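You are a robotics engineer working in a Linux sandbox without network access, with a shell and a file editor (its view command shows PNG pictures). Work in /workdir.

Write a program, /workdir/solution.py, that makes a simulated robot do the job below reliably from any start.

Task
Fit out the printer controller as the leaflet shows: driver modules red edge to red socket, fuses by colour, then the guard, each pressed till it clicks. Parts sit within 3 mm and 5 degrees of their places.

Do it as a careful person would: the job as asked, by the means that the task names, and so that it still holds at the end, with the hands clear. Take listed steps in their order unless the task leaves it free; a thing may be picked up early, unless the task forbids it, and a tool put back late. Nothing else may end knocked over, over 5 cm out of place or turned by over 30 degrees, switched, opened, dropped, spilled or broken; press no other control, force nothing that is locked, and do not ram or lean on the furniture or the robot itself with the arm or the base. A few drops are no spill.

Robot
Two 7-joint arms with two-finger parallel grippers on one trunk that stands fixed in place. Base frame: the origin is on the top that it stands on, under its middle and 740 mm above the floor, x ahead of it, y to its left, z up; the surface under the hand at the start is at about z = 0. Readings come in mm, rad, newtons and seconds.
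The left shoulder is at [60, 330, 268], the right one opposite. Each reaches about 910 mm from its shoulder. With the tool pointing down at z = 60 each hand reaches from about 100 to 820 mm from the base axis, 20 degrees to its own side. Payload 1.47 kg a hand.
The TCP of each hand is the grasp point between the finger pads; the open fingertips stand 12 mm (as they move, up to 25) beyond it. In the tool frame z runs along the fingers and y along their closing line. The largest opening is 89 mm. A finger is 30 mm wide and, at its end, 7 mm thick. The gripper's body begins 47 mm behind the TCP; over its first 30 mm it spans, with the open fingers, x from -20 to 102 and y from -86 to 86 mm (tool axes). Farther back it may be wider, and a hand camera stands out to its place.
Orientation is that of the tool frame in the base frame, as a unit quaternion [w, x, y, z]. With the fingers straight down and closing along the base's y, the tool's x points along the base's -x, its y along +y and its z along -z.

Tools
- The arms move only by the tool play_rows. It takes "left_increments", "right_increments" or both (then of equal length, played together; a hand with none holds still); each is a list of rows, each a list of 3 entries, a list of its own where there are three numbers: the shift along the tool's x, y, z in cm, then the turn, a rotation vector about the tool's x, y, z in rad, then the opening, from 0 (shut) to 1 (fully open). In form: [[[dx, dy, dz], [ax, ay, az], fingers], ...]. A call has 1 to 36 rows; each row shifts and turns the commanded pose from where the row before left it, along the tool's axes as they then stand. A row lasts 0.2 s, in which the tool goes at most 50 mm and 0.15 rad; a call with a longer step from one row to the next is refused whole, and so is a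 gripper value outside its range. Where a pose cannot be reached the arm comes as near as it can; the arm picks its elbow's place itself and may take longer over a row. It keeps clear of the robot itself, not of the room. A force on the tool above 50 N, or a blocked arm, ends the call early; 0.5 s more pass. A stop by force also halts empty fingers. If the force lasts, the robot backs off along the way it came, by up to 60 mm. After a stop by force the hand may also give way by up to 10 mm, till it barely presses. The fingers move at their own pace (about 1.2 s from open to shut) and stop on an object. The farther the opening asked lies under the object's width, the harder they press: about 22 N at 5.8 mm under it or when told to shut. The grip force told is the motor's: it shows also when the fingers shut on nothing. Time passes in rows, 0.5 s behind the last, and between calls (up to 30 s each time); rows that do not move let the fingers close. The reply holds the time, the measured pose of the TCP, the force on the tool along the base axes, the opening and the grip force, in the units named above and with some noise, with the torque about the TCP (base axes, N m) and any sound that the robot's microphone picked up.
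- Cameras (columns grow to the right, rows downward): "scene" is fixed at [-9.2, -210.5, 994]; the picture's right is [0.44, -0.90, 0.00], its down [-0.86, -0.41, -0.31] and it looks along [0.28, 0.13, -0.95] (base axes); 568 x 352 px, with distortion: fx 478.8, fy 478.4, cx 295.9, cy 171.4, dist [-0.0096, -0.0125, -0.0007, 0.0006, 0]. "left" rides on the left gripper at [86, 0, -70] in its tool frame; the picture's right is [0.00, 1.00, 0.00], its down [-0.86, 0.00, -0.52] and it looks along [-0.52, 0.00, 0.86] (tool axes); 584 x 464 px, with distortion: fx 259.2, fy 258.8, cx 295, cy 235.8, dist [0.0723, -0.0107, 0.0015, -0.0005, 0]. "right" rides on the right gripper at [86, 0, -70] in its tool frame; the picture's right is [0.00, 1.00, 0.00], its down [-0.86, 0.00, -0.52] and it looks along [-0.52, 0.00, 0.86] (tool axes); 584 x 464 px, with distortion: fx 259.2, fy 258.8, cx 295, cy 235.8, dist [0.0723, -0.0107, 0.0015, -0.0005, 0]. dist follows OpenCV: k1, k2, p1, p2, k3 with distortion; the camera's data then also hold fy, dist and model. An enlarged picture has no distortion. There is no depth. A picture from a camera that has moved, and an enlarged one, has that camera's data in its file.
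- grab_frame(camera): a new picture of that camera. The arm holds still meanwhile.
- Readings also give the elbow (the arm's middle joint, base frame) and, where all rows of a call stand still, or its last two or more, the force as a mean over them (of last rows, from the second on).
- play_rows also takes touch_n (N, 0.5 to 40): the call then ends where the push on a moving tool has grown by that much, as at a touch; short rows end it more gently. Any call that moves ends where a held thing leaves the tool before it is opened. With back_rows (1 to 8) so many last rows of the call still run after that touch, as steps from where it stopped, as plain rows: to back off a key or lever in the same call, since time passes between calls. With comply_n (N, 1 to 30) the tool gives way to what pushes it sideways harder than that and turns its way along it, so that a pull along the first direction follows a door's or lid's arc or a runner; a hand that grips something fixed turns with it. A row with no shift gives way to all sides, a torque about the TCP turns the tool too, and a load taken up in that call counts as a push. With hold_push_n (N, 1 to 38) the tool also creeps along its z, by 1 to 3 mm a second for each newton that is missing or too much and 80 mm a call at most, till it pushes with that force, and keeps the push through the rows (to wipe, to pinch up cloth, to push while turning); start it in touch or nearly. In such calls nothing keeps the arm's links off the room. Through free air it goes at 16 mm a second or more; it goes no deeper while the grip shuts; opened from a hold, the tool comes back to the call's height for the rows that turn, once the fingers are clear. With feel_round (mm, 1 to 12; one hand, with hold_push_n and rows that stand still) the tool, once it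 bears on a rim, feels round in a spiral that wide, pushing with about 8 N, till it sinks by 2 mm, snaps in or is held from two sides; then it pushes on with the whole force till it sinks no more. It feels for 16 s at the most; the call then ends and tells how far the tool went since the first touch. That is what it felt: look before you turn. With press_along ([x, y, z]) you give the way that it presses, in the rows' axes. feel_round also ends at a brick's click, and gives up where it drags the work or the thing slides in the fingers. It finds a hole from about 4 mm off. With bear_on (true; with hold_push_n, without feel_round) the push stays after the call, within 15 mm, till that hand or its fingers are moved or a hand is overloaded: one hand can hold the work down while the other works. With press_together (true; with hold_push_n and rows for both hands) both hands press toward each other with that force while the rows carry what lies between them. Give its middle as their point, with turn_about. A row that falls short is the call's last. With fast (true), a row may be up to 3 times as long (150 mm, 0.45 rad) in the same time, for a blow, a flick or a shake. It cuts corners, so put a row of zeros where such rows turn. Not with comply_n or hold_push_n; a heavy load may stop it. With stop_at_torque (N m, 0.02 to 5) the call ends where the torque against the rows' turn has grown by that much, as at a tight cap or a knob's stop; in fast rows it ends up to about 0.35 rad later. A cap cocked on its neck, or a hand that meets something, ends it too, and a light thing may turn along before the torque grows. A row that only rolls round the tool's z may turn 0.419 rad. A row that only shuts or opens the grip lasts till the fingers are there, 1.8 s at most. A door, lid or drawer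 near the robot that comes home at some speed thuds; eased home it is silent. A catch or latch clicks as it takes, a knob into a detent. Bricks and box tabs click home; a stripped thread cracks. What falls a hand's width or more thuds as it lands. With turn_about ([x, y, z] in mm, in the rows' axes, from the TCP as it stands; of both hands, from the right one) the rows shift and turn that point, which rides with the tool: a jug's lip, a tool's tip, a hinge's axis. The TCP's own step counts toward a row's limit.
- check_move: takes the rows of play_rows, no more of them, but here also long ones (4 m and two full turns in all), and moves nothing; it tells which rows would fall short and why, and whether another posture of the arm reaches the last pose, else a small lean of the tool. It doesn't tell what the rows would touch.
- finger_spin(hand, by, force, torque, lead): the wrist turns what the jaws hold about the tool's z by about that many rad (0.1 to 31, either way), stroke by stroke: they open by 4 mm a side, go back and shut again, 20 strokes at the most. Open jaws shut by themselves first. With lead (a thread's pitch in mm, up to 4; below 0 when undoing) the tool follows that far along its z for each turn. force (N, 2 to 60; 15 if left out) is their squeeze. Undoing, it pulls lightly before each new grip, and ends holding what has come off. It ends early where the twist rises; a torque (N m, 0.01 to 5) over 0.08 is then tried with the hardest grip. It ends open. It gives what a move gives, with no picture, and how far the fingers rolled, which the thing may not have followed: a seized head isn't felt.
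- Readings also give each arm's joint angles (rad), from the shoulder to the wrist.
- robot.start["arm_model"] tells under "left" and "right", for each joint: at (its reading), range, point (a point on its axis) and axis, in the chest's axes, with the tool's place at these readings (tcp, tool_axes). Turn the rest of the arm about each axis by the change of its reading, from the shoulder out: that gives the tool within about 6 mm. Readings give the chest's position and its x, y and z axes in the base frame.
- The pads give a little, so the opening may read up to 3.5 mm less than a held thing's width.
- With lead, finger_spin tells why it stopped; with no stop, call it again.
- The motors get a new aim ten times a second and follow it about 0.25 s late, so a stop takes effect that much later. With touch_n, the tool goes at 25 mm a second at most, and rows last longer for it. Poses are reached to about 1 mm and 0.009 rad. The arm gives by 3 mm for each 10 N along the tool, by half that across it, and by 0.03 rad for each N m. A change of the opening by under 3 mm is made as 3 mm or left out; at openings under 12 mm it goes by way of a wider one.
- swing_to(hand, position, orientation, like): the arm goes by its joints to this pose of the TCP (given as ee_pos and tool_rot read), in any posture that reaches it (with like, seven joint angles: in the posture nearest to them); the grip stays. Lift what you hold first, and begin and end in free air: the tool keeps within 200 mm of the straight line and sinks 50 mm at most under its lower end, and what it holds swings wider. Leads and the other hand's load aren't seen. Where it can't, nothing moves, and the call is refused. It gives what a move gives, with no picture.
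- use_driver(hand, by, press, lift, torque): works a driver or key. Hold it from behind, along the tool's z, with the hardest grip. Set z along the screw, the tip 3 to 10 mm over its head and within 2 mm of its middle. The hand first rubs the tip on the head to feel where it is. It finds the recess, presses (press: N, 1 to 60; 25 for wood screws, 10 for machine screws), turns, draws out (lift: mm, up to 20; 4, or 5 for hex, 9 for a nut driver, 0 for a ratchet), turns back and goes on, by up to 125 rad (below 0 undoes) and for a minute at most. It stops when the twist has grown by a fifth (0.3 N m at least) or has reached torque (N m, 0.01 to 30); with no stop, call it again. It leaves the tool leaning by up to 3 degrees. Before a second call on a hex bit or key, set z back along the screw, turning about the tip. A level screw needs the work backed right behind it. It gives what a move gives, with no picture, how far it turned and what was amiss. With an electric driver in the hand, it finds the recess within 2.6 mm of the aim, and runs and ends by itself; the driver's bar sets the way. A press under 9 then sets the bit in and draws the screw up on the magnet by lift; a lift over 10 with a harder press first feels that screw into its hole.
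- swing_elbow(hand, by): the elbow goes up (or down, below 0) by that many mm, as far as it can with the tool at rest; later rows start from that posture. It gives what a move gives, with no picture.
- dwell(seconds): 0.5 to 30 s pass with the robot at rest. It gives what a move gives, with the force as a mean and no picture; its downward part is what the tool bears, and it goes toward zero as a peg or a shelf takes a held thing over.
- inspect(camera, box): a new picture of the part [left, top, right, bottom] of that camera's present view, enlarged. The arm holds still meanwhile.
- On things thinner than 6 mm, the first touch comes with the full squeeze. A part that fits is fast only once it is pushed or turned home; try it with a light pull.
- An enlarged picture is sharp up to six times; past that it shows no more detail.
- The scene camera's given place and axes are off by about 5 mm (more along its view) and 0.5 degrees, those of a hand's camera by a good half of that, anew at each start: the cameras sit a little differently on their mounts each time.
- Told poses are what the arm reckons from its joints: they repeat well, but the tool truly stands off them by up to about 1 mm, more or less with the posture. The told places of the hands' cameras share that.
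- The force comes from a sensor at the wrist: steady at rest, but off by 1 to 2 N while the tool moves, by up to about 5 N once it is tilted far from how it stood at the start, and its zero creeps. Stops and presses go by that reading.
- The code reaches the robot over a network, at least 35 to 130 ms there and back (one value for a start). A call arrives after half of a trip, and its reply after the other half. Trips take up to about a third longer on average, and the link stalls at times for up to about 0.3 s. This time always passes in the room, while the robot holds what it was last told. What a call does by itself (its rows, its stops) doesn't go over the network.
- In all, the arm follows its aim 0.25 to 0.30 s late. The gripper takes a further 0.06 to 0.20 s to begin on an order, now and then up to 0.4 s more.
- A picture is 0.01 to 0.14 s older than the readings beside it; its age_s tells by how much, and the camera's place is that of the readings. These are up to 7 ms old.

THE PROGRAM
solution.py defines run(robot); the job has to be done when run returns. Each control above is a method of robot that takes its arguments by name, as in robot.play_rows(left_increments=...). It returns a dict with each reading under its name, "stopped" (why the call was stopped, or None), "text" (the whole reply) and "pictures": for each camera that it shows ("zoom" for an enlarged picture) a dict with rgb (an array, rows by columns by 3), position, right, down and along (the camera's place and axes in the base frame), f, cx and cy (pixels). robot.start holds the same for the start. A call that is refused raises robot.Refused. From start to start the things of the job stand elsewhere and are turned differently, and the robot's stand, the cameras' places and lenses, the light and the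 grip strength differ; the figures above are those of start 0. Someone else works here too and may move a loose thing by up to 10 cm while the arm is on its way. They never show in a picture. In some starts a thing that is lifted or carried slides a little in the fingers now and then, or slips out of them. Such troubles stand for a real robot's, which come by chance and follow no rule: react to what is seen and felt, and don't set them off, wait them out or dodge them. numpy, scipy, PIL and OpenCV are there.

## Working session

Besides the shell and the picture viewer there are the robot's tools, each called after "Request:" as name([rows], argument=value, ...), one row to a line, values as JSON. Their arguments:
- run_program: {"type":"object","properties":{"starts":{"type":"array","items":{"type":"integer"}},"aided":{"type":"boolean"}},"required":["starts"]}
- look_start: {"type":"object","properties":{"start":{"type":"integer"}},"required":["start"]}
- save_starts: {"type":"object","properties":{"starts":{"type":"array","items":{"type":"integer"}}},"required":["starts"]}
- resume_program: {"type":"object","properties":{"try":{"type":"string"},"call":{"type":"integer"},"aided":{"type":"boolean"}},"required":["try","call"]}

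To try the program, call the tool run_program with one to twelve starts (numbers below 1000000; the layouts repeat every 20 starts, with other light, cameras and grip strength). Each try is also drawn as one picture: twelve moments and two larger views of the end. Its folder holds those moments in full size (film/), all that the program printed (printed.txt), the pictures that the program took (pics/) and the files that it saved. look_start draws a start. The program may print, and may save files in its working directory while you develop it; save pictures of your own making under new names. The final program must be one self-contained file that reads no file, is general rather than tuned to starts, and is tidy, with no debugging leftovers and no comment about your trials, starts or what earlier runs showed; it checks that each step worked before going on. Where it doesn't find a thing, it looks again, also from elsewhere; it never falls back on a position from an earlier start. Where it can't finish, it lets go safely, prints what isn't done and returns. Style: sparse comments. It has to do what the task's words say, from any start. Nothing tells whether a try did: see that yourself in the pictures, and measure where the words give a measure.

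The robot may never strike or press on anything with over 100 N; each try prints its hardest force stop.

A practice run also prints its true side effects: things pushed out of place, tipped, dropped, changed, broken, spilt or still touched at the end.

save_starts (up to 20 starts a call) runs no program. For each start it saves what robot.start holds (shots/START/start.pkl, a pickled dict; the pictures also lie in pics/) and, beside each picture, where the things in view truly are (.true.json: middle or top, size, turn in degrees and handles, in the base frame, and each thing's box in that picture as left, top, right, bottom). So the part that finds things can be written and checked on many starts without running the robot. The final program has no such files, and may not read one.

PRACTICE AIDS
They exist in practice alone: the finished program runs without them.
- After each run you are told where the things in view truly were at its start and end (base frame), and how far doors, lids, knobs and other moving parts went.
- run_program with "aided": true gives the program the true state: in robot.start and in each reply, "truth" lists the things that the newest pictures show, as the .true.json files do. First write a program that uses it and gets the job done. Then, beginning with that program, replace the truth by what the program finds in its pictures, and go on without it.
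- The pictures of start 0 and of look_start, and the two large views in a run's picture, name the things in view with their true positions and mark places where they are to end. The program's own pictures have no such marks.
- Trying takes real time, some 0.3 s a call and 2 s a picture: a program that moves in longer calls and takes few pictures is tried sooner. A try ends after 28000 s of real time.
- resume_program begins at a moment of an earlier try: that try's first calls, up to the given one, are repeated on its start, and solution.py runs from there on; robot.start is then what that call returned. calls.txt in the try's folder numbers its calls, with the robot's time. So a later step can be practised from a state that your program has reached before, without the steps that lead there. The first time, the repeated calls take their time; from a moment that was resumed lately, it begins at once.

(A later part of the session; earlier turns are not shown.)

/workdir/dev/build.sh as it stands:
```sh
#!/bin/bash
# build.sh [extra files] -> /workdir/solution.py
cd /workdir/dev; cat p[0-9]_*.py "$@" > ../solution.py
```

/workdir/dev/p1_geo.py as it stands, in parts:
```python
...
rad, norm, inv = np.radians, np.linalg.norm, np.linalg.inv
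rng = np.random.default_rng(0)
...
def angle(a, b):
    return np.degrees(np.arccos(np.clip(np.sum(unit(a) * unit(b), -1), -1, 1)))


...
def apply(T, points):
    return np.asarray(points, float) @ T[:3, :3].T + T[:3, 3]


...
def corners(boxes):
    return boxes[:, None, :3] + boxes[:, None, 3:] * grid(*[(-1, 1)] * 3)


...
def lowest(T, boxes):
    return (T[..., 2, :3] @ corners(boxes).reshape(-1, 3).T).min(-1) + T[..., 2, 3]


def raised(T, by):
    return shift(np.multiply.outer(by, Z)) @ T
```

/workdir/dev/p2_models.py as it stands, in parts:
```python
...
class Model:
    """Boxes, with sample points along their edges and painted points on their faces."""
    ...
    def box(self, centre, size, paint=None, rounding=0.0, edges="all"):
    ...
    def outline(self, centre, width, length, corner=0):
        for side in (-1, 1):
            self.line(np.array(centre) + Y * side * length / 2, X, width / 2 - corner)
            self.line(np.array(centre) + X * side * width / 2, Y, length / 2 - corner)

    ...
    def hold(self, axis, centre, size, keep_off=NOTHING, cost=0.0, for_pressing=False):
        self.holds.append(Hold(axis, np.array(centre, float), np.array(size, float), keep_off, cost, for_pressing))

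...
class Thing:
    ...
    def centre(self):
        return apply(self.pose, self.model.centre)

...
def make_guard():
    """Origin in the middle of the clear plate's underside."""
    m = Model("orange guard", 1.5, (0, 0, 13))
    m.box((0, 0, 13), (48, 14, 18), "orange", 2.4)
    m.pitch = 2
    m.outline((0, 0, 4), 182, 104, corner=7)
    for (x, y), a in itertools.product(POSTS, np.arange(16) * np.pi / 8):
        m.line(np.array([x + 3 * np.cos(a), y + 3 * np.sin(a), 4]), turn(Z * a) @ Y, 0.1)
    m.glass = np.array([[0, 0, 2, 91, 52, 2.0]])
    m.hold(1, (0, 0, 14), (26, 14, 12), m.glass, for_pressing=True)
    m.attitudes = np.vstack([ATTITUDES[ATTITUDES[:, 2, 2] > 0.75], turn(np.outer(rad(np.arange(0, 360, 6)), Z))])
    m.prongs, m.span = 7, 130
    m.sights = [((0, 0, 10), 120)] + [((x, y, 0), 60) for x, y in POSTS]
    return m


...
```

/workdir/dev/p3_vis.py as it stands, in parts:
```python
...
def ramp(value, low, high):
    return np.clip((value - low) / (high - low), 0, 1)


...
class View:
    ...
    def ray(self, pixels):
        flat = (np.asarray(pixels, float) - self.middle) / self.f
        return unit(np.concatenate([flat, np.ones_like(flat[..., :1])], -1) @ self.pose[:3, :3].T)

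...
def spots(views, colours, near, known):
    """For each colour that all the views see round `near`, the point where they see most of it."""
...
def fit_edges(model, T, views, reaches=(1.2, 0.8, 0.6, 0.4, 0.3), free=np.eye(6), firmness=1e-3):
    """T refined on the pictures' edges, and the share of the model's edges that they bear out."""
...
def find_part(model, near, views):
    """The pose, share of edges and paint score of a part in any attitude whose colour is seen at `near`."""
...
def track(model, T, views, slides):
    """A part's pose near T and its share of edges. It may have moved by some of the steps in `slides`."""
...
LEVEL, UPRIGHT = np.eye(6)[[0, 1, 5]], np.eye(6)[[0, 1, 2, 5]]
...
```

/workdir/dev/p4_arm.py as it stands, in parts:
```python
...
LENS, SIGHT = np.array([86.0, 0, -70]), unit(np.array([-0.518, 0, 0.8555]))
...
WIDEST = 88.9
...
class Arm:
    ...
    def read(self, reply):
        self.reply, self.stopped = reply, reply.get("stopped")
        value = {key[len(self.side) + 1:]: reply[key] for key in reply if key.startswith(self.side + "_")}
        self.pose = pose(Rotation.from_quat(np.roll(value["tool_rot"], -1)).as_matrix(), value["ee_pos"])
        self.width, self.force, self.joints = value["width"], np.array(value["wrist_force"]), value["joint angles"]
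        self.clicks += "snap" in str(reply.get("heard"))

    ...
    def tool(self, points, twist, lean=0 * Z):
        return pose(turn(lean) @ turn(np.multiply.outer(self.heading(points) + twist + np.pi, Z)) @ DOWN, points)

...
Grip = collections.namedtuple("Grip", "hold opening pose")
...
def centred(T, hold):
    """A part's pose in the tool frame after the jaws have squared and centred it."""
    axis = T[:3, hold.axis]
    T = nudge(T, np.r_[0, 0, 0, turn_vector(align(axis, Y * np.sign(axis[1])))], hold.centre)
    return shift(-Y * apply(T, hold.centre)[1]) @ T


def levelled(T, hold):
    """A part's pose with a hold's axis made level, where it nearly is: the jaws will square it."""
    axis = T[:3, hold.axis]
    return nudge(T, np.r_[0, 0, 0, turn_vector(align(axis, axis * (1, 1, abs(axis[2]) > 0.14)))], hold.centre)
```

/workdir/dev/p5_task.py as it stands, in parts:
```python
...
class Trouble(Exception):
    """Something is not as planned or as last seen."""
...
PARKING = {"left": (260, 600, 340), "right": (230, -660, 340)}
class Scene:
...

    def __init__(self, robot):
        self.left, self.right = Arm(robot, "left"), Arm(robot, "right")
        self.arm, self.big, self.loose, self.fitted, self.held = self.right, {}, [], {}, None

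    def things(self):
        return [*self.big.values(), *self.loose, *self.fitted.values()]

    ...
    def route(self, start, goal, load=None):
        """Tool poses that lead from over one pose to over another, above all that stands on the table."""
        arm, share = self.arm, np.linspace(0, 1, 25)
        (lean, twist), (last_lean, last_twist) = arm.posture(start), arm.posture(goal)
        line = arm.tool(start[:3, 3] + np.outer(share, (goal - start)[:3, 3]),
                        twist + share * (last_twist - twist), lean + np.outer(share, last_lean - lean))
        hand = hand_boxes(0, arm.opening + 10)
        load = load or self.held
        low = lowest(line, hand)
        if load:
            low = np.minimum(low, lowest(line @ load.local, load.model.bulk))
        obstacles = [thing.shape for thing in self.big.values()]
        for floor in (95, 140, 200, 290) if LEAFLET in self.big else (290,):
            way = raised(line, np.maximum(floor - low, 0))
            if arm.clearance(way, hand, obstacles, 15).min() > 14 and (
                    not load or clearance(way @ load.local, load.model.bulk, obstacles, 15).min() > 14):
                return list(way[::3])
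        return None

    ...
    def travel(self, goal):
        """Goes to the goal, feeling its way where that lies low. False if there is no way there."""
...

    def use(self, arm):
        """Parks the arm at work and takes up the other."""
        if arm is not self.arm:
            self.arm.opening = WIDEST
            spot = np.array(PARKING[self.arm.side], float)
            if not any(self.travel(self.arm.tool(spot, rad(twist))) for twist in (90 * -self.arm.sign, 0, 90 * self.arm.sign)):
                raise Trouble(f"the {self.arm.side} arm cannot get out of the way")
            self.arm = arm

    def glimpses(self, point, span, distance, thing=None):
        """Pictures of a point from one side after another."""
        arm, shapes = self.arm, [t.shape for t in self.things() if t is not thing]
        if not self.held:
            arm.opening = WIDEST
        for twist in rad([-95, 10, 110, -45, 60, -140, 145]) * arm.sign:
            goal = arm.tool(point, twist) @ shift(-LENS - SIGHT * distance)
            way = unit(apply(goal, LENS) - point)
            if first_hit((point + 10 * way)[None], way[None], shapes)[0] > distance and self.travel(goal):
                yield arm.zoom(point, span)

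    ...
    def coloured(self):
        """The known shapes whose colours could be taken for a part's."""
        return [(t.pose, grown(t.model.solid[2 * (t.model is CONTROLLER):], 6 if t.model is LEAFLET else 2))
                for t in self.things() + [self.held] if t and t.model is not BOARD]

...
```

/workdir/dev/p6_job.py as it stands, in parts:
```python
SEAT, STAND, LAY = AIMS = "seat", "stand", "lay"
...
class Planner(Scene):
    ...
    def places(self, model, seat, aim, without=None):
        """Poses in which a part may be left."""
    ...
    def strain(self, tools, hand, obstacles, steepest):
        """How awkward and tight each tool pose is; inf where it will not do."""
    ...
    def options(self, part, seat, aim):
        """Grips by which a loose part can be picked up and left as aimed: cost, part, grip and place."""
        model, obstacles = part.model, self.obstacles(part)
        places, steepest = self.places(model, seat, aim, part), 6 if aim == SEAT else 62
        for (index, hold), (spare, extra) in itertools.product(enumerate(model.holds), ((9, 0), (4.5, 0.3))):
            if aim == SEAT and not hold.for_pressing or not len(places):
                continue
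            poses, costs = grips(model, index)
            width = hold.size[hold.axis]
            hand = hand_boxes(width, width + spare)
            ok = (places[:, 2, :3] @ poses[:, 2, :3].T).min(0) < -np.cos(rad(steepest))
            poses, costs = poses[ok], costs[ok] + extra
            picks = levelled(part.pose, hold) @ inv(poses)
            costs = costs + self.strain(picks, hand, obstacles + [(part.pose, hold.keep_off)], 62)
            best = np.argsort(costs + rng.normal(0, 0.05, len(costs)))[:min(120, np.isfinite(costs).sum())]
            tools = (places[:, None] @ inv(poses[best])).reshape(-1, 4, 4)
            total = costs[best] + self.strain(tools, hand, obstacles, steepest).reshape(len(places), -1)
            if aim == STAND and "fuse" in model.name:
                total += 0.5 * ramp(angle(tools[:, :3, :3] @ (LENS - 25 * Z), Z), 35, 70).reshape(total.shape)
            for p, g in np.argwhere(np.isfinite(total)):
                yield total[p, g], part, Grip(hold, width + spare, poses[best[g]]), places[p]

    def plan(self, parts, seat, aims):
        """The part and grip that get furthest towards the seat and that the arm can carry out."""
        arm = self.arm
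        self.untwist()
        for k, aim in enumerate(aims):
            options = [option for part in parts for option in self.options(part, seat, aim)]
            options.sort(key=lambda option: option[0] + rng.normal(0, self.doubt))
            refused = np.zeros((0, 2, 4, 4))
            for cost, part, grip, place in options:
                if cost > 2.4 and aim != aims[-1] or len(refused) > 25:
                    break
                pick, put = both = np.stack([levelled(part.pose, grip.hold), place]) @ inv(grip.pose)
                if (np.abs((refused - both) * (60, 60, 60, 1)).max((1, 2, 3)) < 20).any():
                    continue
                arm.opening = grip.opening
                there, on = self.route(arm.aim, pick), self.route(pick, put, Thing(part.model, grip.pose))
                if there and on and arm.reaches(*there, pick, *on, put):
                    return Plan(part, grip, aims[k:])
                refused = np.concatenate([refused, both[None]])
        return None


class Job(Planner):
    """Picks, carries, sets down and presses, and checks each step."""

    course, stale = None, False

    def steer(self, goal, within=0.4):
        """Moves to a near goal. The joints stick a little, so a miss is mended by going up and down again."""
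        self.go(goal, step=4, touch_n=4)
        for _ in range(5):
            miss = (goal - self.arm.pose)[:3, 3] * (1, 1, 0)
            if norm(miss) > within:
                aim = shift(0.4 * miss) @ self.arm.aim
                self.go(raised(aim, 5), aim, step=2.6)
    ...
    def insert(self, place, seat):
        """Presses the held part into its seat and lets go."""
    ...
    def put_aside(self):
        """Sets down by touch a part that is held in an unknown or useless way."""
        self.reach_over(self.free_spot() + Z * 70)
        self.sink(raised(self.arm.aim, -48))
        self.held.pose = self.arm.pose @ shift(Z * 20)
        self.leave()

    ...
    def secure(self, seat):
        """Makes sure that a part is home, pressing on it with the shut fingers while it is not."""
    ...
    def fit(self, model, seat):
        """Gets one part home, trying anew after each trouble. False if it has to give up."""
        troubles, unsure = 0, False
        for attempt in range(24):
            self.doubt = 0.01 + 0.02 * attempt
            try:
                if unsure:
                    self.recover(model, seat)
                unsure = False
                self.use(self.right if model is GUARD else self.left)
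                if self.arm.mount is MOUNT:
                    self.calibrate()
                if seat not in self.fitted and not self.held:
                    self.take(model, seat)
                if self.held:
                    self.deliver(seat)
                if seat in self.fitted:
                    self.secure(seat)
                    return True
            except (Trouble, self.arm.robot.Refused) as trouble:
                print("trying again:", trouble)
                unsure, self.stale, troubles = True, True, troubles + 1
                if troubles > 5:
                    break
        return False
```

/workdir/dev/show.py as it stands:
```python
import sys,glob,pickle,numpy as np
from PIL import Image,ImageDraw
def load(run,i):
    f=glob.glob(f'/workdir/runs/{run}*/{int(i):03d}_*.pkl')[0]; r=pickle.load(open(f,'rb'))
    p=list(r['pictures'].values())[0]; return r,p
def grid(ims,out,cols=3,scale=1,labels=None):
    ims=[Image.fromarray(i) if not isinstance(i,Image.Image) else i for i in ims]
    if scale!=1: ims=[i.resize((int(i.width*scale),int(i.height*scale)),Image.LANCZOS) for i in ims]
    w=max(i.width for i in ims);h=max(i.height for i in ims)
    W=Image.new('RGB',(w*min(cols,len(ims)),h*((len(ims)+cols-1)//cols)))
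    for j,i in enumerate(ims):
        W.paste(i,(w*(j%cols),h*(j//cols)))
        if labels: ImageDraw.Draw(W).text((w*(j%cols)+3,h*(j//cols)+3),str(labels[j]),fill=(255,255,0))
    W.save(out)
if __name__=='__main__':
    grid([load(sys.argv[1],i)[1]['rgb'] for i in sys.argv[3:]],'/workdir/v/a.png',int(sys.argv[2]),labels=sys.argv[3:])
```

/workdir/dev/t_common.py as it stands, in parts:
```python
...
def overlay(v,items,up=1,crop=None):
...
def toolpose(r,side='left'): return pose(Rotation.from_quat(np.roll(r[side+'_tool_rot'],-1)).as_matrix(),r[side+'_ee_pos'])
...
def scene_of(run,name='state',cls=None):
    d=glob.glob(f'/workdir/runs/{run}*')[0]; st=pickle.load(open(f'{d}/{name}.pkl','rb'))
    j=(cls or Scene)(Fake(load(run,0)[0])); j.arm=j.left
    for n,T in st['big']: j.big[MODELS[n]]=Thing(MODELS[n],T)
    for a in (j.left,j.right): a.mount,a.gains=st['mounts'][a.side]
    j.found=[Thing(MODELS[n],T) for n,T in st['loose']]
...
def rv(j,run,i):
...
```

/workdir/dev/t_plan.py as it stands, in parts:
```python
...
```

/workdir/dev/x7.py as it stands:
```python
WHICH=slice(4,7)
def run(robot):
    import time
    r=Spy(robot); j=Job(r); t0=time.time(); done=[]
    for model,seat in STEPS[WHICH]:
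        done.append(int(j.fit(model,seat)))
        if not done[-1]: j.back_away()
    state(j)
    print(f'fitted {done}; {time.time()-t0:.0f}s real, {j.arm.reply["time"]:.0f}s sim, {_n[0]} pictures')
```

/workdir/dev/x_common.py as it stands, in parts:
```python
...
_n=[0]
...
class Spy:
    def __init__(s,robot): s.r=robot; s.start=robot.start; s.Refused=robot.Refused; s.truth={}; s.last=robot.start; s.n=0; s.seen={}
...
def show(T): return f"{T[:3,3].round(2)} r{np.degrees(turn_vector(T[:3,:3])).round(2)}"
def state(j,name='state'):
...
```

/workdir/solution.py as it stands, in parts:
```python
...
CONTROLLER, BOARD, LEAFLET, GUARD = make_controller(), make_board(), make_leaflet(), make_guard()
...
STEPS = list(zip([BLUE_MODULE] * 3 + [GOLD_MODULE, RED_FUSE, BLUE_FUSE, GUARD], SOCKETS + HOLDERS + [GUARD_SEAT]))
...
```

```bash
cd /workdir/dev; python3 - <<'E'
s=open('p2_models.py').read()
s=s.replace('''m.box((0, 0, 13), (48, 14, 18), "orange", 2.4)
    m.pitch = 2
    m.outline((0, 0, 4), 182, 104, corner=7)''','''m.box((0, 0, 13.1), (47.8, 13.5, 17.6), "orange", 2.3)
    m.pitch, m.spacing = 2, 5
    m.outline((0, 0, 4), 181.5, 103.8, corner=7)''')
s=s.replace('m = Model("orange guard", 1.5,','m = Model("orange guard", 1.0,')
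open('p2_models.py','w').write(s)
E
ONLY=guard python3 t_parts.py 016_start0 016_start22 016_start23 016_start24; grep -n -i -E "guard|r [0-9]+ " ../runs/016_start0/log.txt | tail -60 | cut -c1-200
```

```text
016_start0 101 ok  orange guard 0.67 757 board guard [0, 0, 1] 2/0 [] 1.2s
016_start22 138 ok  orange guard 0.86 722 board guard [0, 0, 2] 0/0 [] 0.8s
016_start22 144 ok  orange guard 0.89 734 board guard [0, 0, 1] 0/0 [] 0.9s
016_start22 148 ok  orange guard 0.88 723 board guard [0, 0, 1] 0/0 [] 0.9s
016_start23 148 ok  orange guard 0.92 789 board guard [1, 0, 1] 0/0 [] 0.9s
016_start23 153 ok  orange guard 0.93 775 board guard [0, 0, 1] 0/0 [] 0.9s
016_start23 158 ok  orange guard 0.91 778 board guard [1, 0, 1] 0/0 [] 1.0s
016_start24 158 ok  orange guard 0.85 752 board guard [0, 0, 1] 1/0 [] 0.9s
016_start24 166 ok  orange guard 0.76 756 board guard [0, 0, 0] 1/0 [] 1.2s
016_start24 182 ok  orange guard 0.89 697 board guard [0, 0, 1] 0/0 [] 0.9s
2:[2] r 27  t=6.0 p=[229.3, -659.9, 339.4] w=88.7 F=[0.0, 0.1, 0.0] el=482 q=[0.4, -0.9, -0.9, 2.0, -0.7, 1.7, -0.9]  
370:[353] r 4  t=678.3 p=[229.5, -659.7, 339.4] w=88.7 F=[-0.3, 0.0, 0.1] el=484 q=[0.3, -0.9, -0.9, 2.0, -0.7, 1.7, -0.9]  
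373:[355] r 22  t=683.3 p=[290.0, -339.9, 330.6] w=88.7 F=[-0.3, -0.2, 0.3] el=438 q=[1.0, -1.1, -0.5, 2.4, -0.5, 1.8, -1.9]  
375:[359] r 11  t=688.8 p=[285.0, -158.9, 153.6] w=88.7 F=[-0.4, -0.1, 0.3] el=530 q=[1.1, -0.6, -0.5, 2.8, -0.3, 1.0, -1.3]  
376:[362] r 19  t=693.4 p=[324.1, -169.6, 154.1] w=88.7 F=[-0.5, 0.1, 0.1] el=552 q=[0.8, -0.5, -0.2, 2.7, -0.1, 0.9, 0.3]  
377:[365] r 19  t=698.0 p=[306.1, -203.6, 154.2] w=88.7 F=[-0.5, 0.1, 0.2] el=539 q=[0.4, -0.6, 0.1, 2.8, 0.1, 0.9, 1.8]  
379:[368] r 35  t=705.8 p=[289.8, -341.0, 330.0] w=88.7 F=[-0.5, 0.0, 0.0] el=394 q=[1.3, -1.3, -0.6, 2.4, -0.6, 1.9, -1.7]  
381:[372] r 19  t=713.0 p=[286.1, -426.4, 123.7] w=88.7 F=[-0.2, 0.1, 0.3] el=371 q=[0.7, -1.3, -1.1, 2.8, -1.0, 1.5, -0.7]  
382:[375] r 19  t=717.5 p=[296.4, -465.8, 124.2] w=88.7 F=[-0.4, 0.1, 0.2] el=465 q=[0.5, -0.9, -1.0, 2.8, -0.8, 1.1, 0.8]  
383:   find orange guard 2 [ 263. -435.   21.] 0.31 583 tilt 173 zoom#101
384:[378] r 19  t=723.0 p=[257.2, -465.6, 124.1] w=88.7 F=[-0.3, 0.0, 0.1] el=490 q=[0.0, -0.9, -0.7, 2.9, -0.6, 1.0, 2.3]  
385:   find orange guard 3 [ 265. -435.   25.] 0.52 581 tilt 175 zoom#102
386:[381] r 27  t=730.2 p=[300.8, -442.7, 123.7] w=88.7 F=[-0.5, 0.0, 0.1] el=419 q=[0.6, -1.1, -1.1, 2.8, -1.0, 1.3, 0.0]  
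387:   find orange guard 4 [ 265. -435.   25.] 0.34 656 tilt 1 zoom#103
388:[384] r 19  t=736.2 p=[276.9, -475.1, 123.4] w=88.7 F=[-0.3, 0.0, 0.3] el=481 q=[0.3, -0.9, -0.9, 2.8, -0.7, 1.1, 1.5]  
389:   find orange guard 5 [ 265. -435.   25.] 0.36 641 tilt 3 zoom#104
390:[387] r 35  t=745.7 p=[267.0, -425.7, 123.3] w=88.7 F=[-0.3, 0.0, 0.2] el=307 q=[0.7, -1.5, -1.1, 2.9, -1.1, 1.6, -1.5]  
391:   find orange guard 6 [ 265. -433.   25.] 0.44 584 tilt 1 zoom#105
396:< plan 1s orange guard at [ 272. -440.   22.] tilt 1 -> seat axis 1 w 13.0 open 22.0 lean 1 twist -23 hold at [ 0.   0.  16.4] phi 0
398:[391] r 27  t=754.9 p=[271.7, -439.3, 119.5] w=21.9 F=[-0.5, 0.0, 0.2] el=447 q=[0.4, -1.0, -0.9, 2.9, -0.8, 1.2, 1.0]  
399:[392] r 14 {'touch_n': 5} t=758.3 p=[271.4, -439.6, 64.9] w=21.9 F=[-0.3, 0.1, 0.3] el=478 q=[0.4, -0.9, -1.1, 3.0, -1.0, 0.9, 1.1]  
400:   track orange guard 0.64 d=[-0.08  0.49 -0.02] 1.1deg zoom#106
401:[394] r 6 {'touch_n': 4} t=760.4 p=[271.6, -439.3, 49.6] w=21.9 F=[-0.4, 0.0, 0.4] el=491 q=[0.4, -0.8, -1.2, 3.0, -1.0, 0.9, 1.1]  
402:[395] r 13 {'touch_n': 3.5} t=763.6 p=[271.6, -439.2, 38.7] w=21.9 F=[-0.3, 0.1, 0.2] el=499 q=[0.5, -0.7, -1.2, 3.0, -1.1, 0.8, 1.1]  
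403:[396] r 4  t=765.4 p=[271.7, -439.2, 38.7] w=13.9 F=[-0.1, 0.2, 0.2] el=499 q=[0.5, -0.7, -1.2, 3.0, -1.1, 0.8, 1.1]  
404:[397] r 7  t=767.4 p=[271.4, -439.6, 63.4] w=13.9 F=[-0.5, 0.1, -1.0] el=479 q=[0.4, -0.8, -1.1, 3.0, -1.0, 0.9, 1.1]  
405:[398] r 4  t=768.8 p=[271.4, -439.5, 84.1] w=13.9 F=[-0.5, 0.1, -1.2] el=466 q=[0.4, -0.9, -1.0, 3.0, -0.9, 1.0, 1.1]  
407:   track orange guard 0.44 d=[ 1.08  0.34 -0.03] 1.3deg zoom#109
408:!!! TROUBLE in check_held: the orange guard does not lie in the fingers as it should z#109
410:[402] r 7  t=771.6 p=[271.8, -439.6, 108.6] w=13.9 F=[-0.5, 0.2, -1.0] el=455 q=[0.3, -1.0, -0.9, 2.9, -0.8, 1.1, 1.0]  
411:[403] r 6  t=773.4 p=[271.7, -439.7, 138.5] w=13.9 F=[-0.5, 0.2, -0.9] el=442 q=[0.4, -1.1, -0.8, 2.9, -0.8, 1.2, 1.0]  
413:[405] r 35  t=781.1 p=[291.7, -340.7, 331.3] w=13.9 F=[-0.5, 0.1, -1.0] el=356 q=[1.5, -1.4, -0.6, 2.3, -0.7, 2.1, -1.5]  
417:   track orange guard 0.50 d=[-1.02  1.05  0.1 ] 0.6deg zoom#114
421:[413] r 19  t=789.0 p=[298.6, -287.2, 123.7] w=13.9 F=[-0.4, 0.1, -0.7] el=386 q=[1.2, -1.2, -1.0, 2.9, -1.0, 1.4, -0.2]  
422:[414] r 16 {'touch_n': 5} t=790.6 p=[299.3, -287.6, 108.7] w=13.9 F=[-0.5, -0.2, 0.2] el=387 q=[1.2, -1.2, -1.1, 2.9, -1.0, 1.4, -0.2] stopped in row 5 (right hand): the force on the tool changed 
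425:[415] r 7  t=792.6 p=[298.3, -287.3, 134.2] w=13.9 F=[-0.5, 0.2, -0.9] el=386 q=[1.2, -1.3, -1.0, 2.9, -0.9, 1.4, -0.2]  
426:[416] r 6  t=794.4 p=[298.5, -287.2, 163.9] w=13.9 F=[-0.5, 0.2, -1.0] el=385 q=[1.2, -1.3, -0.9, 2.8, -0.9, 1.5, -0.2]  
428:[418] r 19  t=799.0 p=[288.9, -339.3, 330.6] w=13.9 F=[-0.4, 0.0, -0.9] el=344 q=[1.6, -1.5, -0.6, 2.3, -0.7, 2.1, -1.5]  
430:[422] r 28  t=807.8 p=[328.8, -519.6, 331.0] w=13.9 F=[-0.5, 0.3, -0.9] el=475 q=[0.7, -0.9, -0.8, 2.2, -0.6, 1.7, 0.7]  
434:   track orange guard 0.49 d=[-0.01 -0.64 -0.02] 1.1deg zoom#121
438:[430] r 25  t=819.0 p=[301.7, -180.4, 131.1] w=13.9 F=[-0.5, 0.0, -0.8] el=451 q=[1.6, -1.0, -1.0, 2.8, -0.9, 1.2, -0.4]  
442:   track orange guard 0.60 d=[-0.04 -0.09  0.13] 0.2deg zoom#124
445:[434] r 7 {'touch_n': 4} t=821.8 p=[302.3, -181.2, 112.6] w=13.9 F=[-0.4, 0.4, -0.8] el=454 q=[1.6, -1.0, -1.1, 2.8, -1.0, 1.1, -0.4]  
447:   track orange guard 0.56 d=[-0.08 -0.02  0.12] 0.2deg zoom#127
450:[438] r 3 {'touch_n': 4} t=823.9 p=[301.8, -180.3, 112.6] w=13.9 F=[-0.5, 0.2, -0.8] el=454 q=[1.6, -1.0, -1.1, 2.8, -1.0, 1.1, -0.4]  
451:[439] r 6  t=825.8 p=[302.8, -180.8, 112.4] w=13.9 F=[-0.4, 0.1, -0.8] el=455 q=[1.6, -1.0, -1.1, 2.8, -1.0, 1.1, -0.4]  
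452:[440] r 6  t=827.6 p=[302.7, -180.9, 112.4] w=13.9 F=[-0.5, 0.3, -0.9] el=455 q=[1.6, -1.0, -1.1, 2.8, -1.0, 1.1, -0.4]  
454:   track orange guard 0.55 d=[-0.05 -0.02  0.12] 0.2deg zoom#130
459:[444] r 17 {'touch_n': 3.5} t=829.8 p=[302.9, -180.4, 110.6] w=13.9 F=[-0.6, 0.2, -0.7] el=456 q=[1.6, -1.0, -1.1, 2.8, -1.0, 1.1, -0.4] stopped in row 4 (right hand): the force on the tool change
461:[445] r 10 {'hold_push_n': 20, 'feel_round': 2.5} t=834.5 p=[304.7, -183.9, 101.5] w=13.9 F=[-0.1, -0.7, 0.6] el=462 q=[1.6, -0.9, -1.1, 2.8, -1.0, 1.1, -0.5] stopped in row 10 (right hand): it sa
462:[446] r 4  t=836.3 p=[304.7, -183.9, 101.6] w=22.4 F=[-0.5, 0.4, 0.4] el=462 q=[1.6, -0.9, -1.1, 2.8, -1.0, 1.1, -0.5]  
463:[447] r 7  t=838.3 p=[304.3, -184.1, 126.3] w=22.4 F=[-0.4, 0.1, 0.1] el=457 q=[1.6, -1.0, -1.1, 2.8, -0.9, 1.2, -0.5]  
466:   track orange guard 0.73 d=[-0.11 -0.3   0.64] 1.7deg zoom#133
470:[451] r 4  t=840.5 p=[304.2, -184.2, 126.2] w=27.5 F=[-0.3, 0.2, 0.1] el=457 q=[1.6, -1.0, -1.1, 2.8, -0.9, 1.2, -0.5]  
471:[452] r 7  t=842.5 p=[303.9, -184.2, 151.4] w=27.5 F=[-0.4, 0.3, 0.0] el=451 q=[1.6, -1.0, -1.0, 2.7, -0.8, 1.3, -0.5]  
472:[453] r 6  t=844.3 p=[303.7, -184.1, 181.5] w=27.5 F=[-0.3, 0.1, 0.1] el=450 q=[1.6, -1.0, -0.9, 2.7, -0.8, 1.3, -0.5]  
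```

```bash
cd /workdir/dev; cat > t_gd.py <<'E'
from t_common import *
run='016_start0'
j=scene_of(run); j.arm=j.right
views=[rv(j,run,i) for i in (100,101,102)]
v=views[0]; near=v.eye+v.ray(v.size/2)*215
T,sh,_=find_part(GUARD,spots(views[:2],{'orange'},near,j.coloured())['orange'],views); print(show(T),sh)
v=rv(j,run,106); T,sh=track(GUARD,T,[v],LEVEL*(2,2,0,0,0,.05)); print('hover',show(T),sh)
ims=[overlay(v,[(GUARD,T)])]
A=toolpose(load(run,107)[0],'right'); A0=A.copy(); A0[:3,3]=[271.7,-439.2,38.7]
loc=centred(inv(A0)@T,GUARD.holds[0]); print(show(loc))
for ids in ((107,108,109),(122,123,124),(128,129,130)):
    A=toolpose(load(run,ids[0])[0],'right'); x,y,z=A[:3,:3].T
    slides=np.array([[*(2*z),0,0,0],[*(.8*x),0,0,0],[0,0,0,*(.08*y)]])
    vs=[rv(j,run,i) for i in ids]
    T,sh=track(GUARD,A@loc,vs,slides); print(ids,show(inv(A)@T),sh,[round(fit_edges(GUARD,T,[v],(.5,),firmness=50)[1],2) for v in vs])
    ims+=[overlay(v,[(GUARD,T)]) for v in vs]
mosaic(ims[:8],'/workdir/v/a.png',4,.8)
E
python3 t_gd.py
```

```text
[ 274.94 -442.99   10.19] r[  0.09   0.17 -51.07] 0.8894587620325729
hover [ 275.07 -443.14   10.06] r[ -0.36  -0.17 -51.14] 0.9381443298969072
[ 5.2  -0.   28.63] r[-180.      0.      0.54]
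(107, 108, 109) [ 5.21 -0.03 28.72] r[179.72  -0.28  -0.2 ] 0.7827715355805244 [np.float64(0.81), np.float64(0.4), np.float64(0.28)]
(122, 123, 124) [ 5.24 -0.1  28.68] r[-180.     -0.02    0.51] 0.7471698113207547 [np.float64(0.82), np.float64(0.27), np.float64(0.22)]
(128, 129, 130) [ 5.26 -0.15 28.71] r[-179.95   -0.07    0.52] 0.7849056603773585 [np.float64(0.87), np.float64(0.27), np.float64(0.18)]
```

View /workdir/v/a.png

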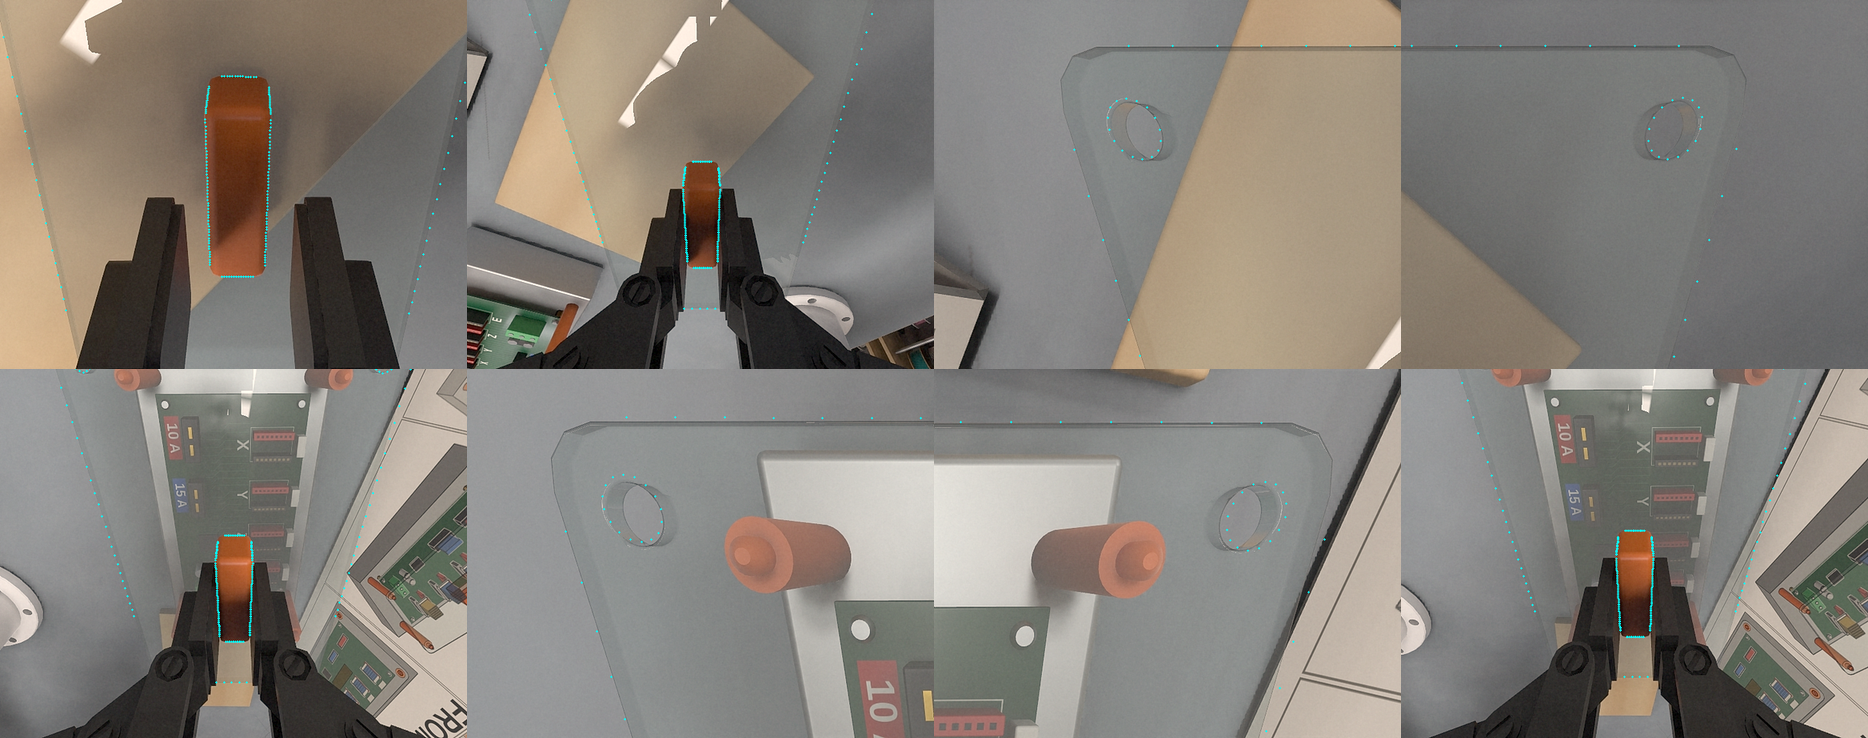

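```bash
cd /workdir/dev; ls ../runs/014_start22/*.pkl | grep -v zoom; ls ../runs/016_start22/*.pkl | grep -v zoom; python3 t_plan.py 014_start0 014_start22 014_start23 014_start24 014_start25 014_start27 2>&1 | cut -c1-200
```

```text
../runs/014_start22/plan19.pkl
../runs/014_start22/plan24.pkl
../runs/014_start22/plan29.pkl
../runs/014_start22/plan33.pkl
../runs/014_start22/plan38.pkl
../runs/014_start22/state.pkl
../runs/016_start22/plan141.pkl
../runs/016_start22/plan145.pkl
../runs/016_start22/plan150.pkl
../runs/016_start22/plan20.pkl
../runs/016_start22/plan36.pkl
../runs/016_start22/plan52.pkl
../runs/016_start22/plan67.pkl
../runs/016_start22/plan84.pkl
../runs/016_start22/state.pkl
../runs/016_start22/trouble130.pkl
../runs/016_start22/trouble141.pkl
../runs/016_start22/trouble145.pkl
../runs/016_start22/trouble150.pkl
../runs/016_start22/trouble21.pkl
../runs/016_start22/trouble37.pkl
../runs/016_start22/trouble53.pkl
../runs/016_start22/trouble68.pkl
../runs/016_start22/trouble91.pkl
014_start0 red fuse     tilt  85 low 10.2 | stand 1.80 ax0 w19+9 lean 40 at [ 9. 26.] 0.5s | lay 0.40 ax0 w19+9 lean 2 at [ 0. 24.] 1.4s
014_start0 blue fuse    tilt   1 low 11.3 | seat 0.05 ax1 w5+9 lean 1 at [ 0. 20.] 0.3s
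014_start22 gold module  tilt  99 low 0.5 | stand 1.70 ax1 w15+9 lean 59 at [-9. 27.] 0.8s | lay 0.82 ax2 w23+9 lean 9 at [ 0. 21.] 4.1s
014_start22 red fuse     tilt  86 low 1.3
014_start22 blue module  tilt  97 low 10.1 | lay 0.80 ax2 w23+9 lean 7 at [ 0. 21.] 3.1s
014_start22 blue fuse    tilt   1 low 10.8 | seat 0.05 ax1 w5+9 lean 1 at [ 0. 20.] 0.3s
014_start23 blue fuse    tilt  86 low 9.5 | lay 1.95 ax0 w19+4 lean 1 at [15. 24.] 1.4s
014_start23 blue module  tilt  97 low 9.9 | lay 0.85 ax1 w20+9 lean 3 at [ 0. 19.] 3.8s
014_start23 gold module  tilt  97 low 9.7 | lay 1.09 ax2 w23+9 lean 7 at [ 9. 21.] 2.8s
014_start23 red fuse     tilt   0 low 11.0 | seat 0.05 ax1 w5+9 lean 0 at [ 0. 20.] 0.3s
014_start24 blue module  tilt  98 low 9.9 | lay 1.18 ax1 w20+9 lean 23 at [-5. 24.] 2.7s
014_start24 gold module  tilt  98 low 9.3 | stand 1.59 ax1 w15+9 lean 58 at [-9. 27.] 0.3s | lay 1.10 ax2 w23+9 lean 8 at [ 9. 21.] 2.2s
014_start25 gold module  tilt   1 low 11.8 | seat 0.21 ax1 w15+9 lean 1 at [ 0. 21.] 0.5s
014_start25 blue fuse    tilt  87 low 10.7
014_start25 red fuse     tilt   1 low 11.8 | seat 0.05 ax1 w5+9 lean 1 at [ 0. 20.] 0.4s
014_start25 blue module  tilt  98 low 3.6 | stand 1.51 ax1 w15+9 lean 58 at [-5. 27.] 0.6s | lay 0.82 ax2 w23+9 lean 8 at [ 0. 22.] 3.5s
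014_start27 gold module  tilt 102 low 0.8 | lay 0.89 ax2 w23+9 lean 12 at [ 5. 21.] 3.5s
014_start27 blue module  tilt  98 low 9.2 | lay 1.30 ax1 w20+9 lean 23 at [12. 21.] 2.3s
014_start27 red fuse     tilt 101 low 0.4
014_start27 blue fuse    tilt  87 low 9.9
```

```bash
cd /workdir/dev; cat > t_top.py <<'E'
from t_common import *
from scipy.spatial import ConvexHull
def top(j,mid,span=120,extra=(),px=460):
    im=np.full((px,px,3),90,np.uint8); s=px/span
    def P(p): return np.c_[px/2-(p[:,1]-mid[1])*s,px/2-(p[:,0]-mid[0])*s]
    items=[]
    for t in j.things():
        col={'blue':(60,90,255),'gold':(230,200,40),'red':(240,50,50),'controller':(40,140,60),'board':(190,150,100),'leaflet':(230,230,230),'orange':(255,130,0)}[t.model.colour]
        for c in apply(t.pose,corners(t.model.solid)): items.append((c[:,2].max(),c,col))
    for T,b in extra:
        for c in apply(T,corners(b)): items.append((999,c,None))
    for z,c,col in sorted(items,key=lambda i:i[0]):
        q=P(c); q=q[ConvexHull(q).vertices].round().astype(np.int32)
        if col: cv2.fillPoly(im,[q],col)
        cv2.polylines(im,[q],True,(0,0,0) if col else (0,255,255),1)
    return im
if __name__=='__main__':
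    ims=[];lab=[]
    for a in sys.argv[1:]:
        run,name,*st=a.split(':'); j=scene_of(run,*st,cls=Job); j.loose=j.found
        for p in j.loose:
            if name in p.model.name: ims.append(top(j,p.centre)); lab.append(f'{run} {p.centre.round()}')
    mosaic(ims,'/workdir/v/a.png',4,1,lab)
E
python3 t_top.py "014_start22:red fuse" "014_start25:blue fuse" "014_start27:fuse" "014_start23:blue fuse" "014_start0:red fuse" 014_start24:module
```

```text
(no output)
```

View /workdir/v/a.png

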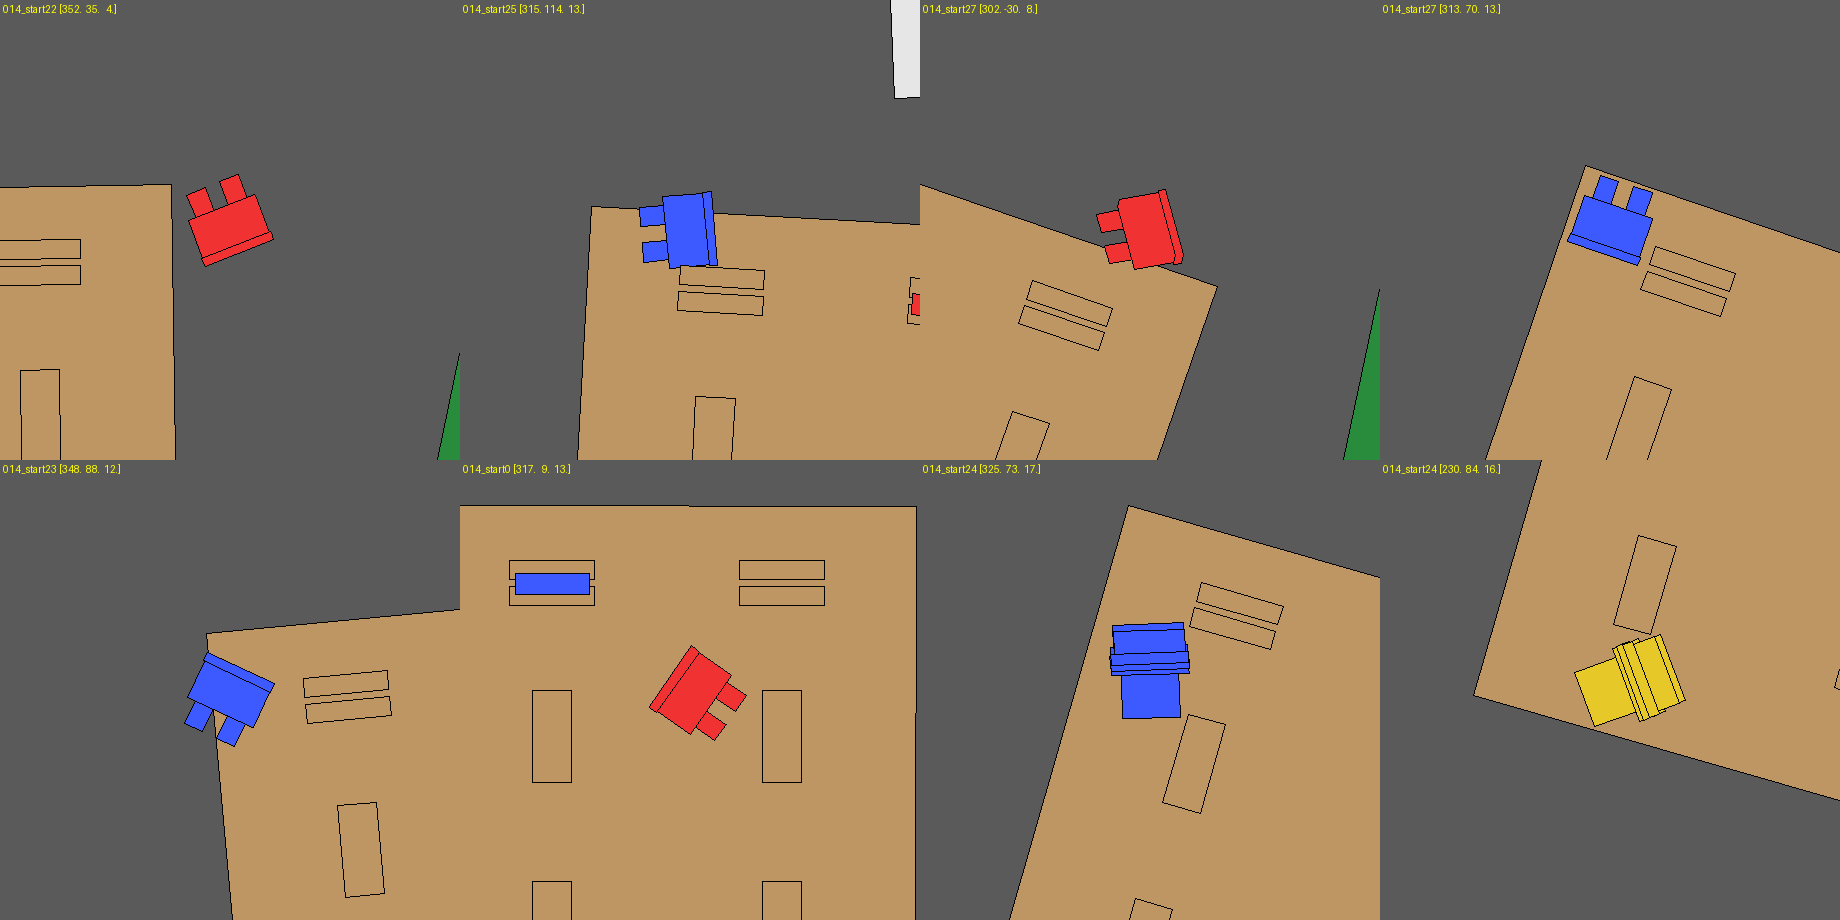

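```bash
cd /workdir/dev; python3 - <<'E'
s=open('p6_job.py').read()
old=s[s.index("            ok = (places[:, 2, :3] @ poses"):s.index("    def plan(self")]
new='''            puts = raised(places, 1.5 * (aim == LAY))[:, None] @ inv(poses)
            ok = ((puts[..., 2, 2] < -np.cos(rad(steepest))) & (lowest(puts, hand[:4]) > 0)).any(0)
            poses, puts = poses[ok], puts[:, ok]
            picks = levelled(part.pose, hold) @ inv(poses)
            costs = costs[ok] + extra + self.strain(picks, hand, obstacles + [(part.pose, hold.keep_off)], 62)
            best = np.argsort(costs + rng.normal(0, 0.08, len(costs)))[:min(160, np.isfinite(costs).sum())]
            tools = puts[:, best].reshape(-1, 4, 4)
            total = costs[best] + self.strain(tools, hand, obstacles, steepest).reshape(len(places), -1)
            if aim == STAND and "fuse" in model.name:
                total += 0.5 * ramp(angle(tools[:, :3, :3] @ (LENS - 25 * Z), Z), 35, 70).reshape(total.shape)
            for p, g in np.argwhere(np.isfinite(total)):
                yield total[p, g], part, Grip(hold, width + spare, poses[best[g]]), places[p]

'''
s=s.replace(old,new)
open('p6_job.py','w').write(s)
s=open('p5_task.py').read()
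s=s.replace("for floor in (95, 140, 200, 290) if","for floor in (55, 95, 140, 200, 290) if")
open('p5_task.py','w').write(s)
E
python3 t_plan.py 014_start0 014_start22 014_start23 014_start24 014_start25 014_start27 2>&1 | cut -c1-200
```

```text
014_start0 red fuse     tilt  85 low 10.2 | stand 1.80 ax0 w19+9 lean 40 at [ 9. 26.] 0.6s | lay 0.28 ax0 w19+9 lean 2 at [ 0. 23.] 0.7s
014_start0 blue fuse    tilt   1 low 11.3 | seat 0.05 ax1 w5+9 lean 1 at [ 0. 20.] 0.3s
014_start22 gold module  tilt  99 low 0.5 | stand 1.70 ax1 w15+9 lean 59 at [-9. 27.] 1.0s | lay 0.81 ax2 w23+9 lean 9 at [ 0. 21.] 4.0s
014_start22 red fuse     tilt  86 low 1.3 | lay 1.18 ax2 w19+9 lean 4 at [-9. 24.] 0.6s
014_start22 blue module  tilt  97 low 10.1 | lay 0.74 ax2 w23+9 lean 7 at [ 0. 20.] 3.6s
014_start22 blue fuse    tilt   1 low 10.8 | seat 0.05 ax1 w5+9 lean 1 at [ 0. 20.] 0.4s
014_start23 blue fuse    tilt  86 low 9.5 | lay 0.99 ax2 w19+9 lean 4 at [ 5. 24.] 0.6s
014_start23 blue module  tilt  97 low 9.9 | lay 0.84 ax1 w20+9 lean 3 at [ 0. 19.] 3.7s
014_start23 gold module  tilt  97 low 9.7 | lay 1.00 ax2 w23+9 lean 7 at [ 9. 20.] 3.3s
014_start23 red fuse     tilt   0 low 11.0 | seat 0.05 ax1 w5+9 lean 0 at [ 0. 20.] 0.4s
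014_start24 blue module  tilt  98 low 9.9 | lay 1.17 ax1 w20+9 lean 23 at [-5. 24.] 3.2s
014_start24 gold module  tilt  98 low 9.3 | stand 1.59 ax1 w15+9 lean 58 at [-9. 27.] 0.8s | lay 1.02 ax2 w23+9 lean 8 at [ 9. 20.] 2.9s
014_start25 gold module  tilt   1 low 11.8 | seat 0.21 ax1 w15+9 lean 1 at [ 0. 21.] 0.6s
014_start25 blue fuse    tilt  87 low 10.7 | lay 1.17 ax2 w19+9 lean 3 at [-9. 24.] 0.6s
014_start25 red fuse     tilt   1 low 11.8 | seat 0.05 ax1 w5+9 lean 1 at [ 0. 20.] 0.4s
014_start25 blue module  tilt  98 low 3.6 | stand 1.51 ax1 w15+9 lean 58 at [-5. 27.] 0.8s | lay 0.73 ax2 w23+9 lean 8 at [ 0. 20.] 4.1s
014_start27 gold module  tilt 102 low 0.8 | lay 0.86 ax2 w23+9 lean 12 at [ 5. 21.] 4.0s
014_start27 blue module  tilt  98 low 9.2 | lay 1.30 ax1 w20+9 lean 23 at [12. 21.] 2.9s
014_start27 red fuse     tilt 101 low 0.4 | lay 1.99 ax2 w19+9 lean 31 at [-9. 24.] 0.5s
014_start27 blue fuse    tilt  87 low 9.9 | lay 1.09 ax2 w19+9 lean 3 at [ 5. 24.] 0.6s
```

```bash
cd /workdir/dev; cat >> p6_job.py <<'E'
E
python3 - <<'E'
s=open('p6_job.py').read().rstrip('\n')
s=s.replace("if troubles > 5:","if troubles > 8:")
s+='''

    def finish(self):
        """Sets down whatever is still held and takes the hand out of the way."""
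        for step in (self.back_away, lambda: self.held and self.put_aside(), self.park):
            try:
                step()
            except (Trouble, self.arm.robot.Refused) as trouble:
                print("while leaving:", trouble)


def run(robot):
    job = Job(robot)
    # The small parts are all checked once more before the guard covers them.
    done = all(job.fit(model, seat) for model, seat in STEPS[:-1] + STEPS)
    job.finish()
    if done:
        print("All parts and the guard are home.")
    else:
        print("Not done:", ", ".join(model.name for model, seat in STEPS if seat not in job.checked))
'''
s=s.replace('''                    self.secure(seat)
                    return True''','''                    self.secure(seat)
                    self.checked.add(seat)
                    return True''')
s=s.replace('''        troubles, unsure = 0, False
''','''        troubles, unsure = 0, False
        self.checked.discard(seat)
''')
s=s.replace('''    course, stale = None, False
''','''    def __init__(self, robot):
        super().__init__(robot)
        self.course, self.stale, self.checked = None, False, set()
''')
open('p6_job.py','w').write(s)
s=open('p5_task.py').read()
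old=s[s.index("    def use(self, arm):"):s.index("    def glimpses(")]
new='''    def park(self):
        arm, spot = self.arm, np.array(PARKING[self.arm.side], float)
        if not self.held:
            arm.opening = WIDEST
        if not any(self.travel(arm.tool(spot, twist * arm.sign)) for twist in rad([-90, 0, 90])):
            raise Trouble(f"the {arm.side} arm cannot get out of the way")

    def use(self, arm):
        if arm is not self.arm:
            self.park()
            self.arm = arm

'''
s=s.replace(old,new)
open('p5_task.py','w').write(s)
open('x7.py','w').write('''_run=run
def run(robot):
    import time
    r=Spy(robot); t0=time.time(); jobs=[]
    init=Job.__init__
    def keep_job(j,*a): init(j,*a); jobs.append(j)
    Job.__init__=keep_job
    _run(r); j=jobs[0]
    state(j)
    print(f'{time.time()-t0:.0f}s real, {j.arm.reply["time"]:.0f}s sim, {_n[0]} pictures')
''')
E
./build.sh x_common.py x6.py x7.py; cd /tmp && python3 -c "
import sys; sys.path.insert(0,'/workdir'); import solution"; rm -f /tmp/log.txt
```

```text
(no output)
```

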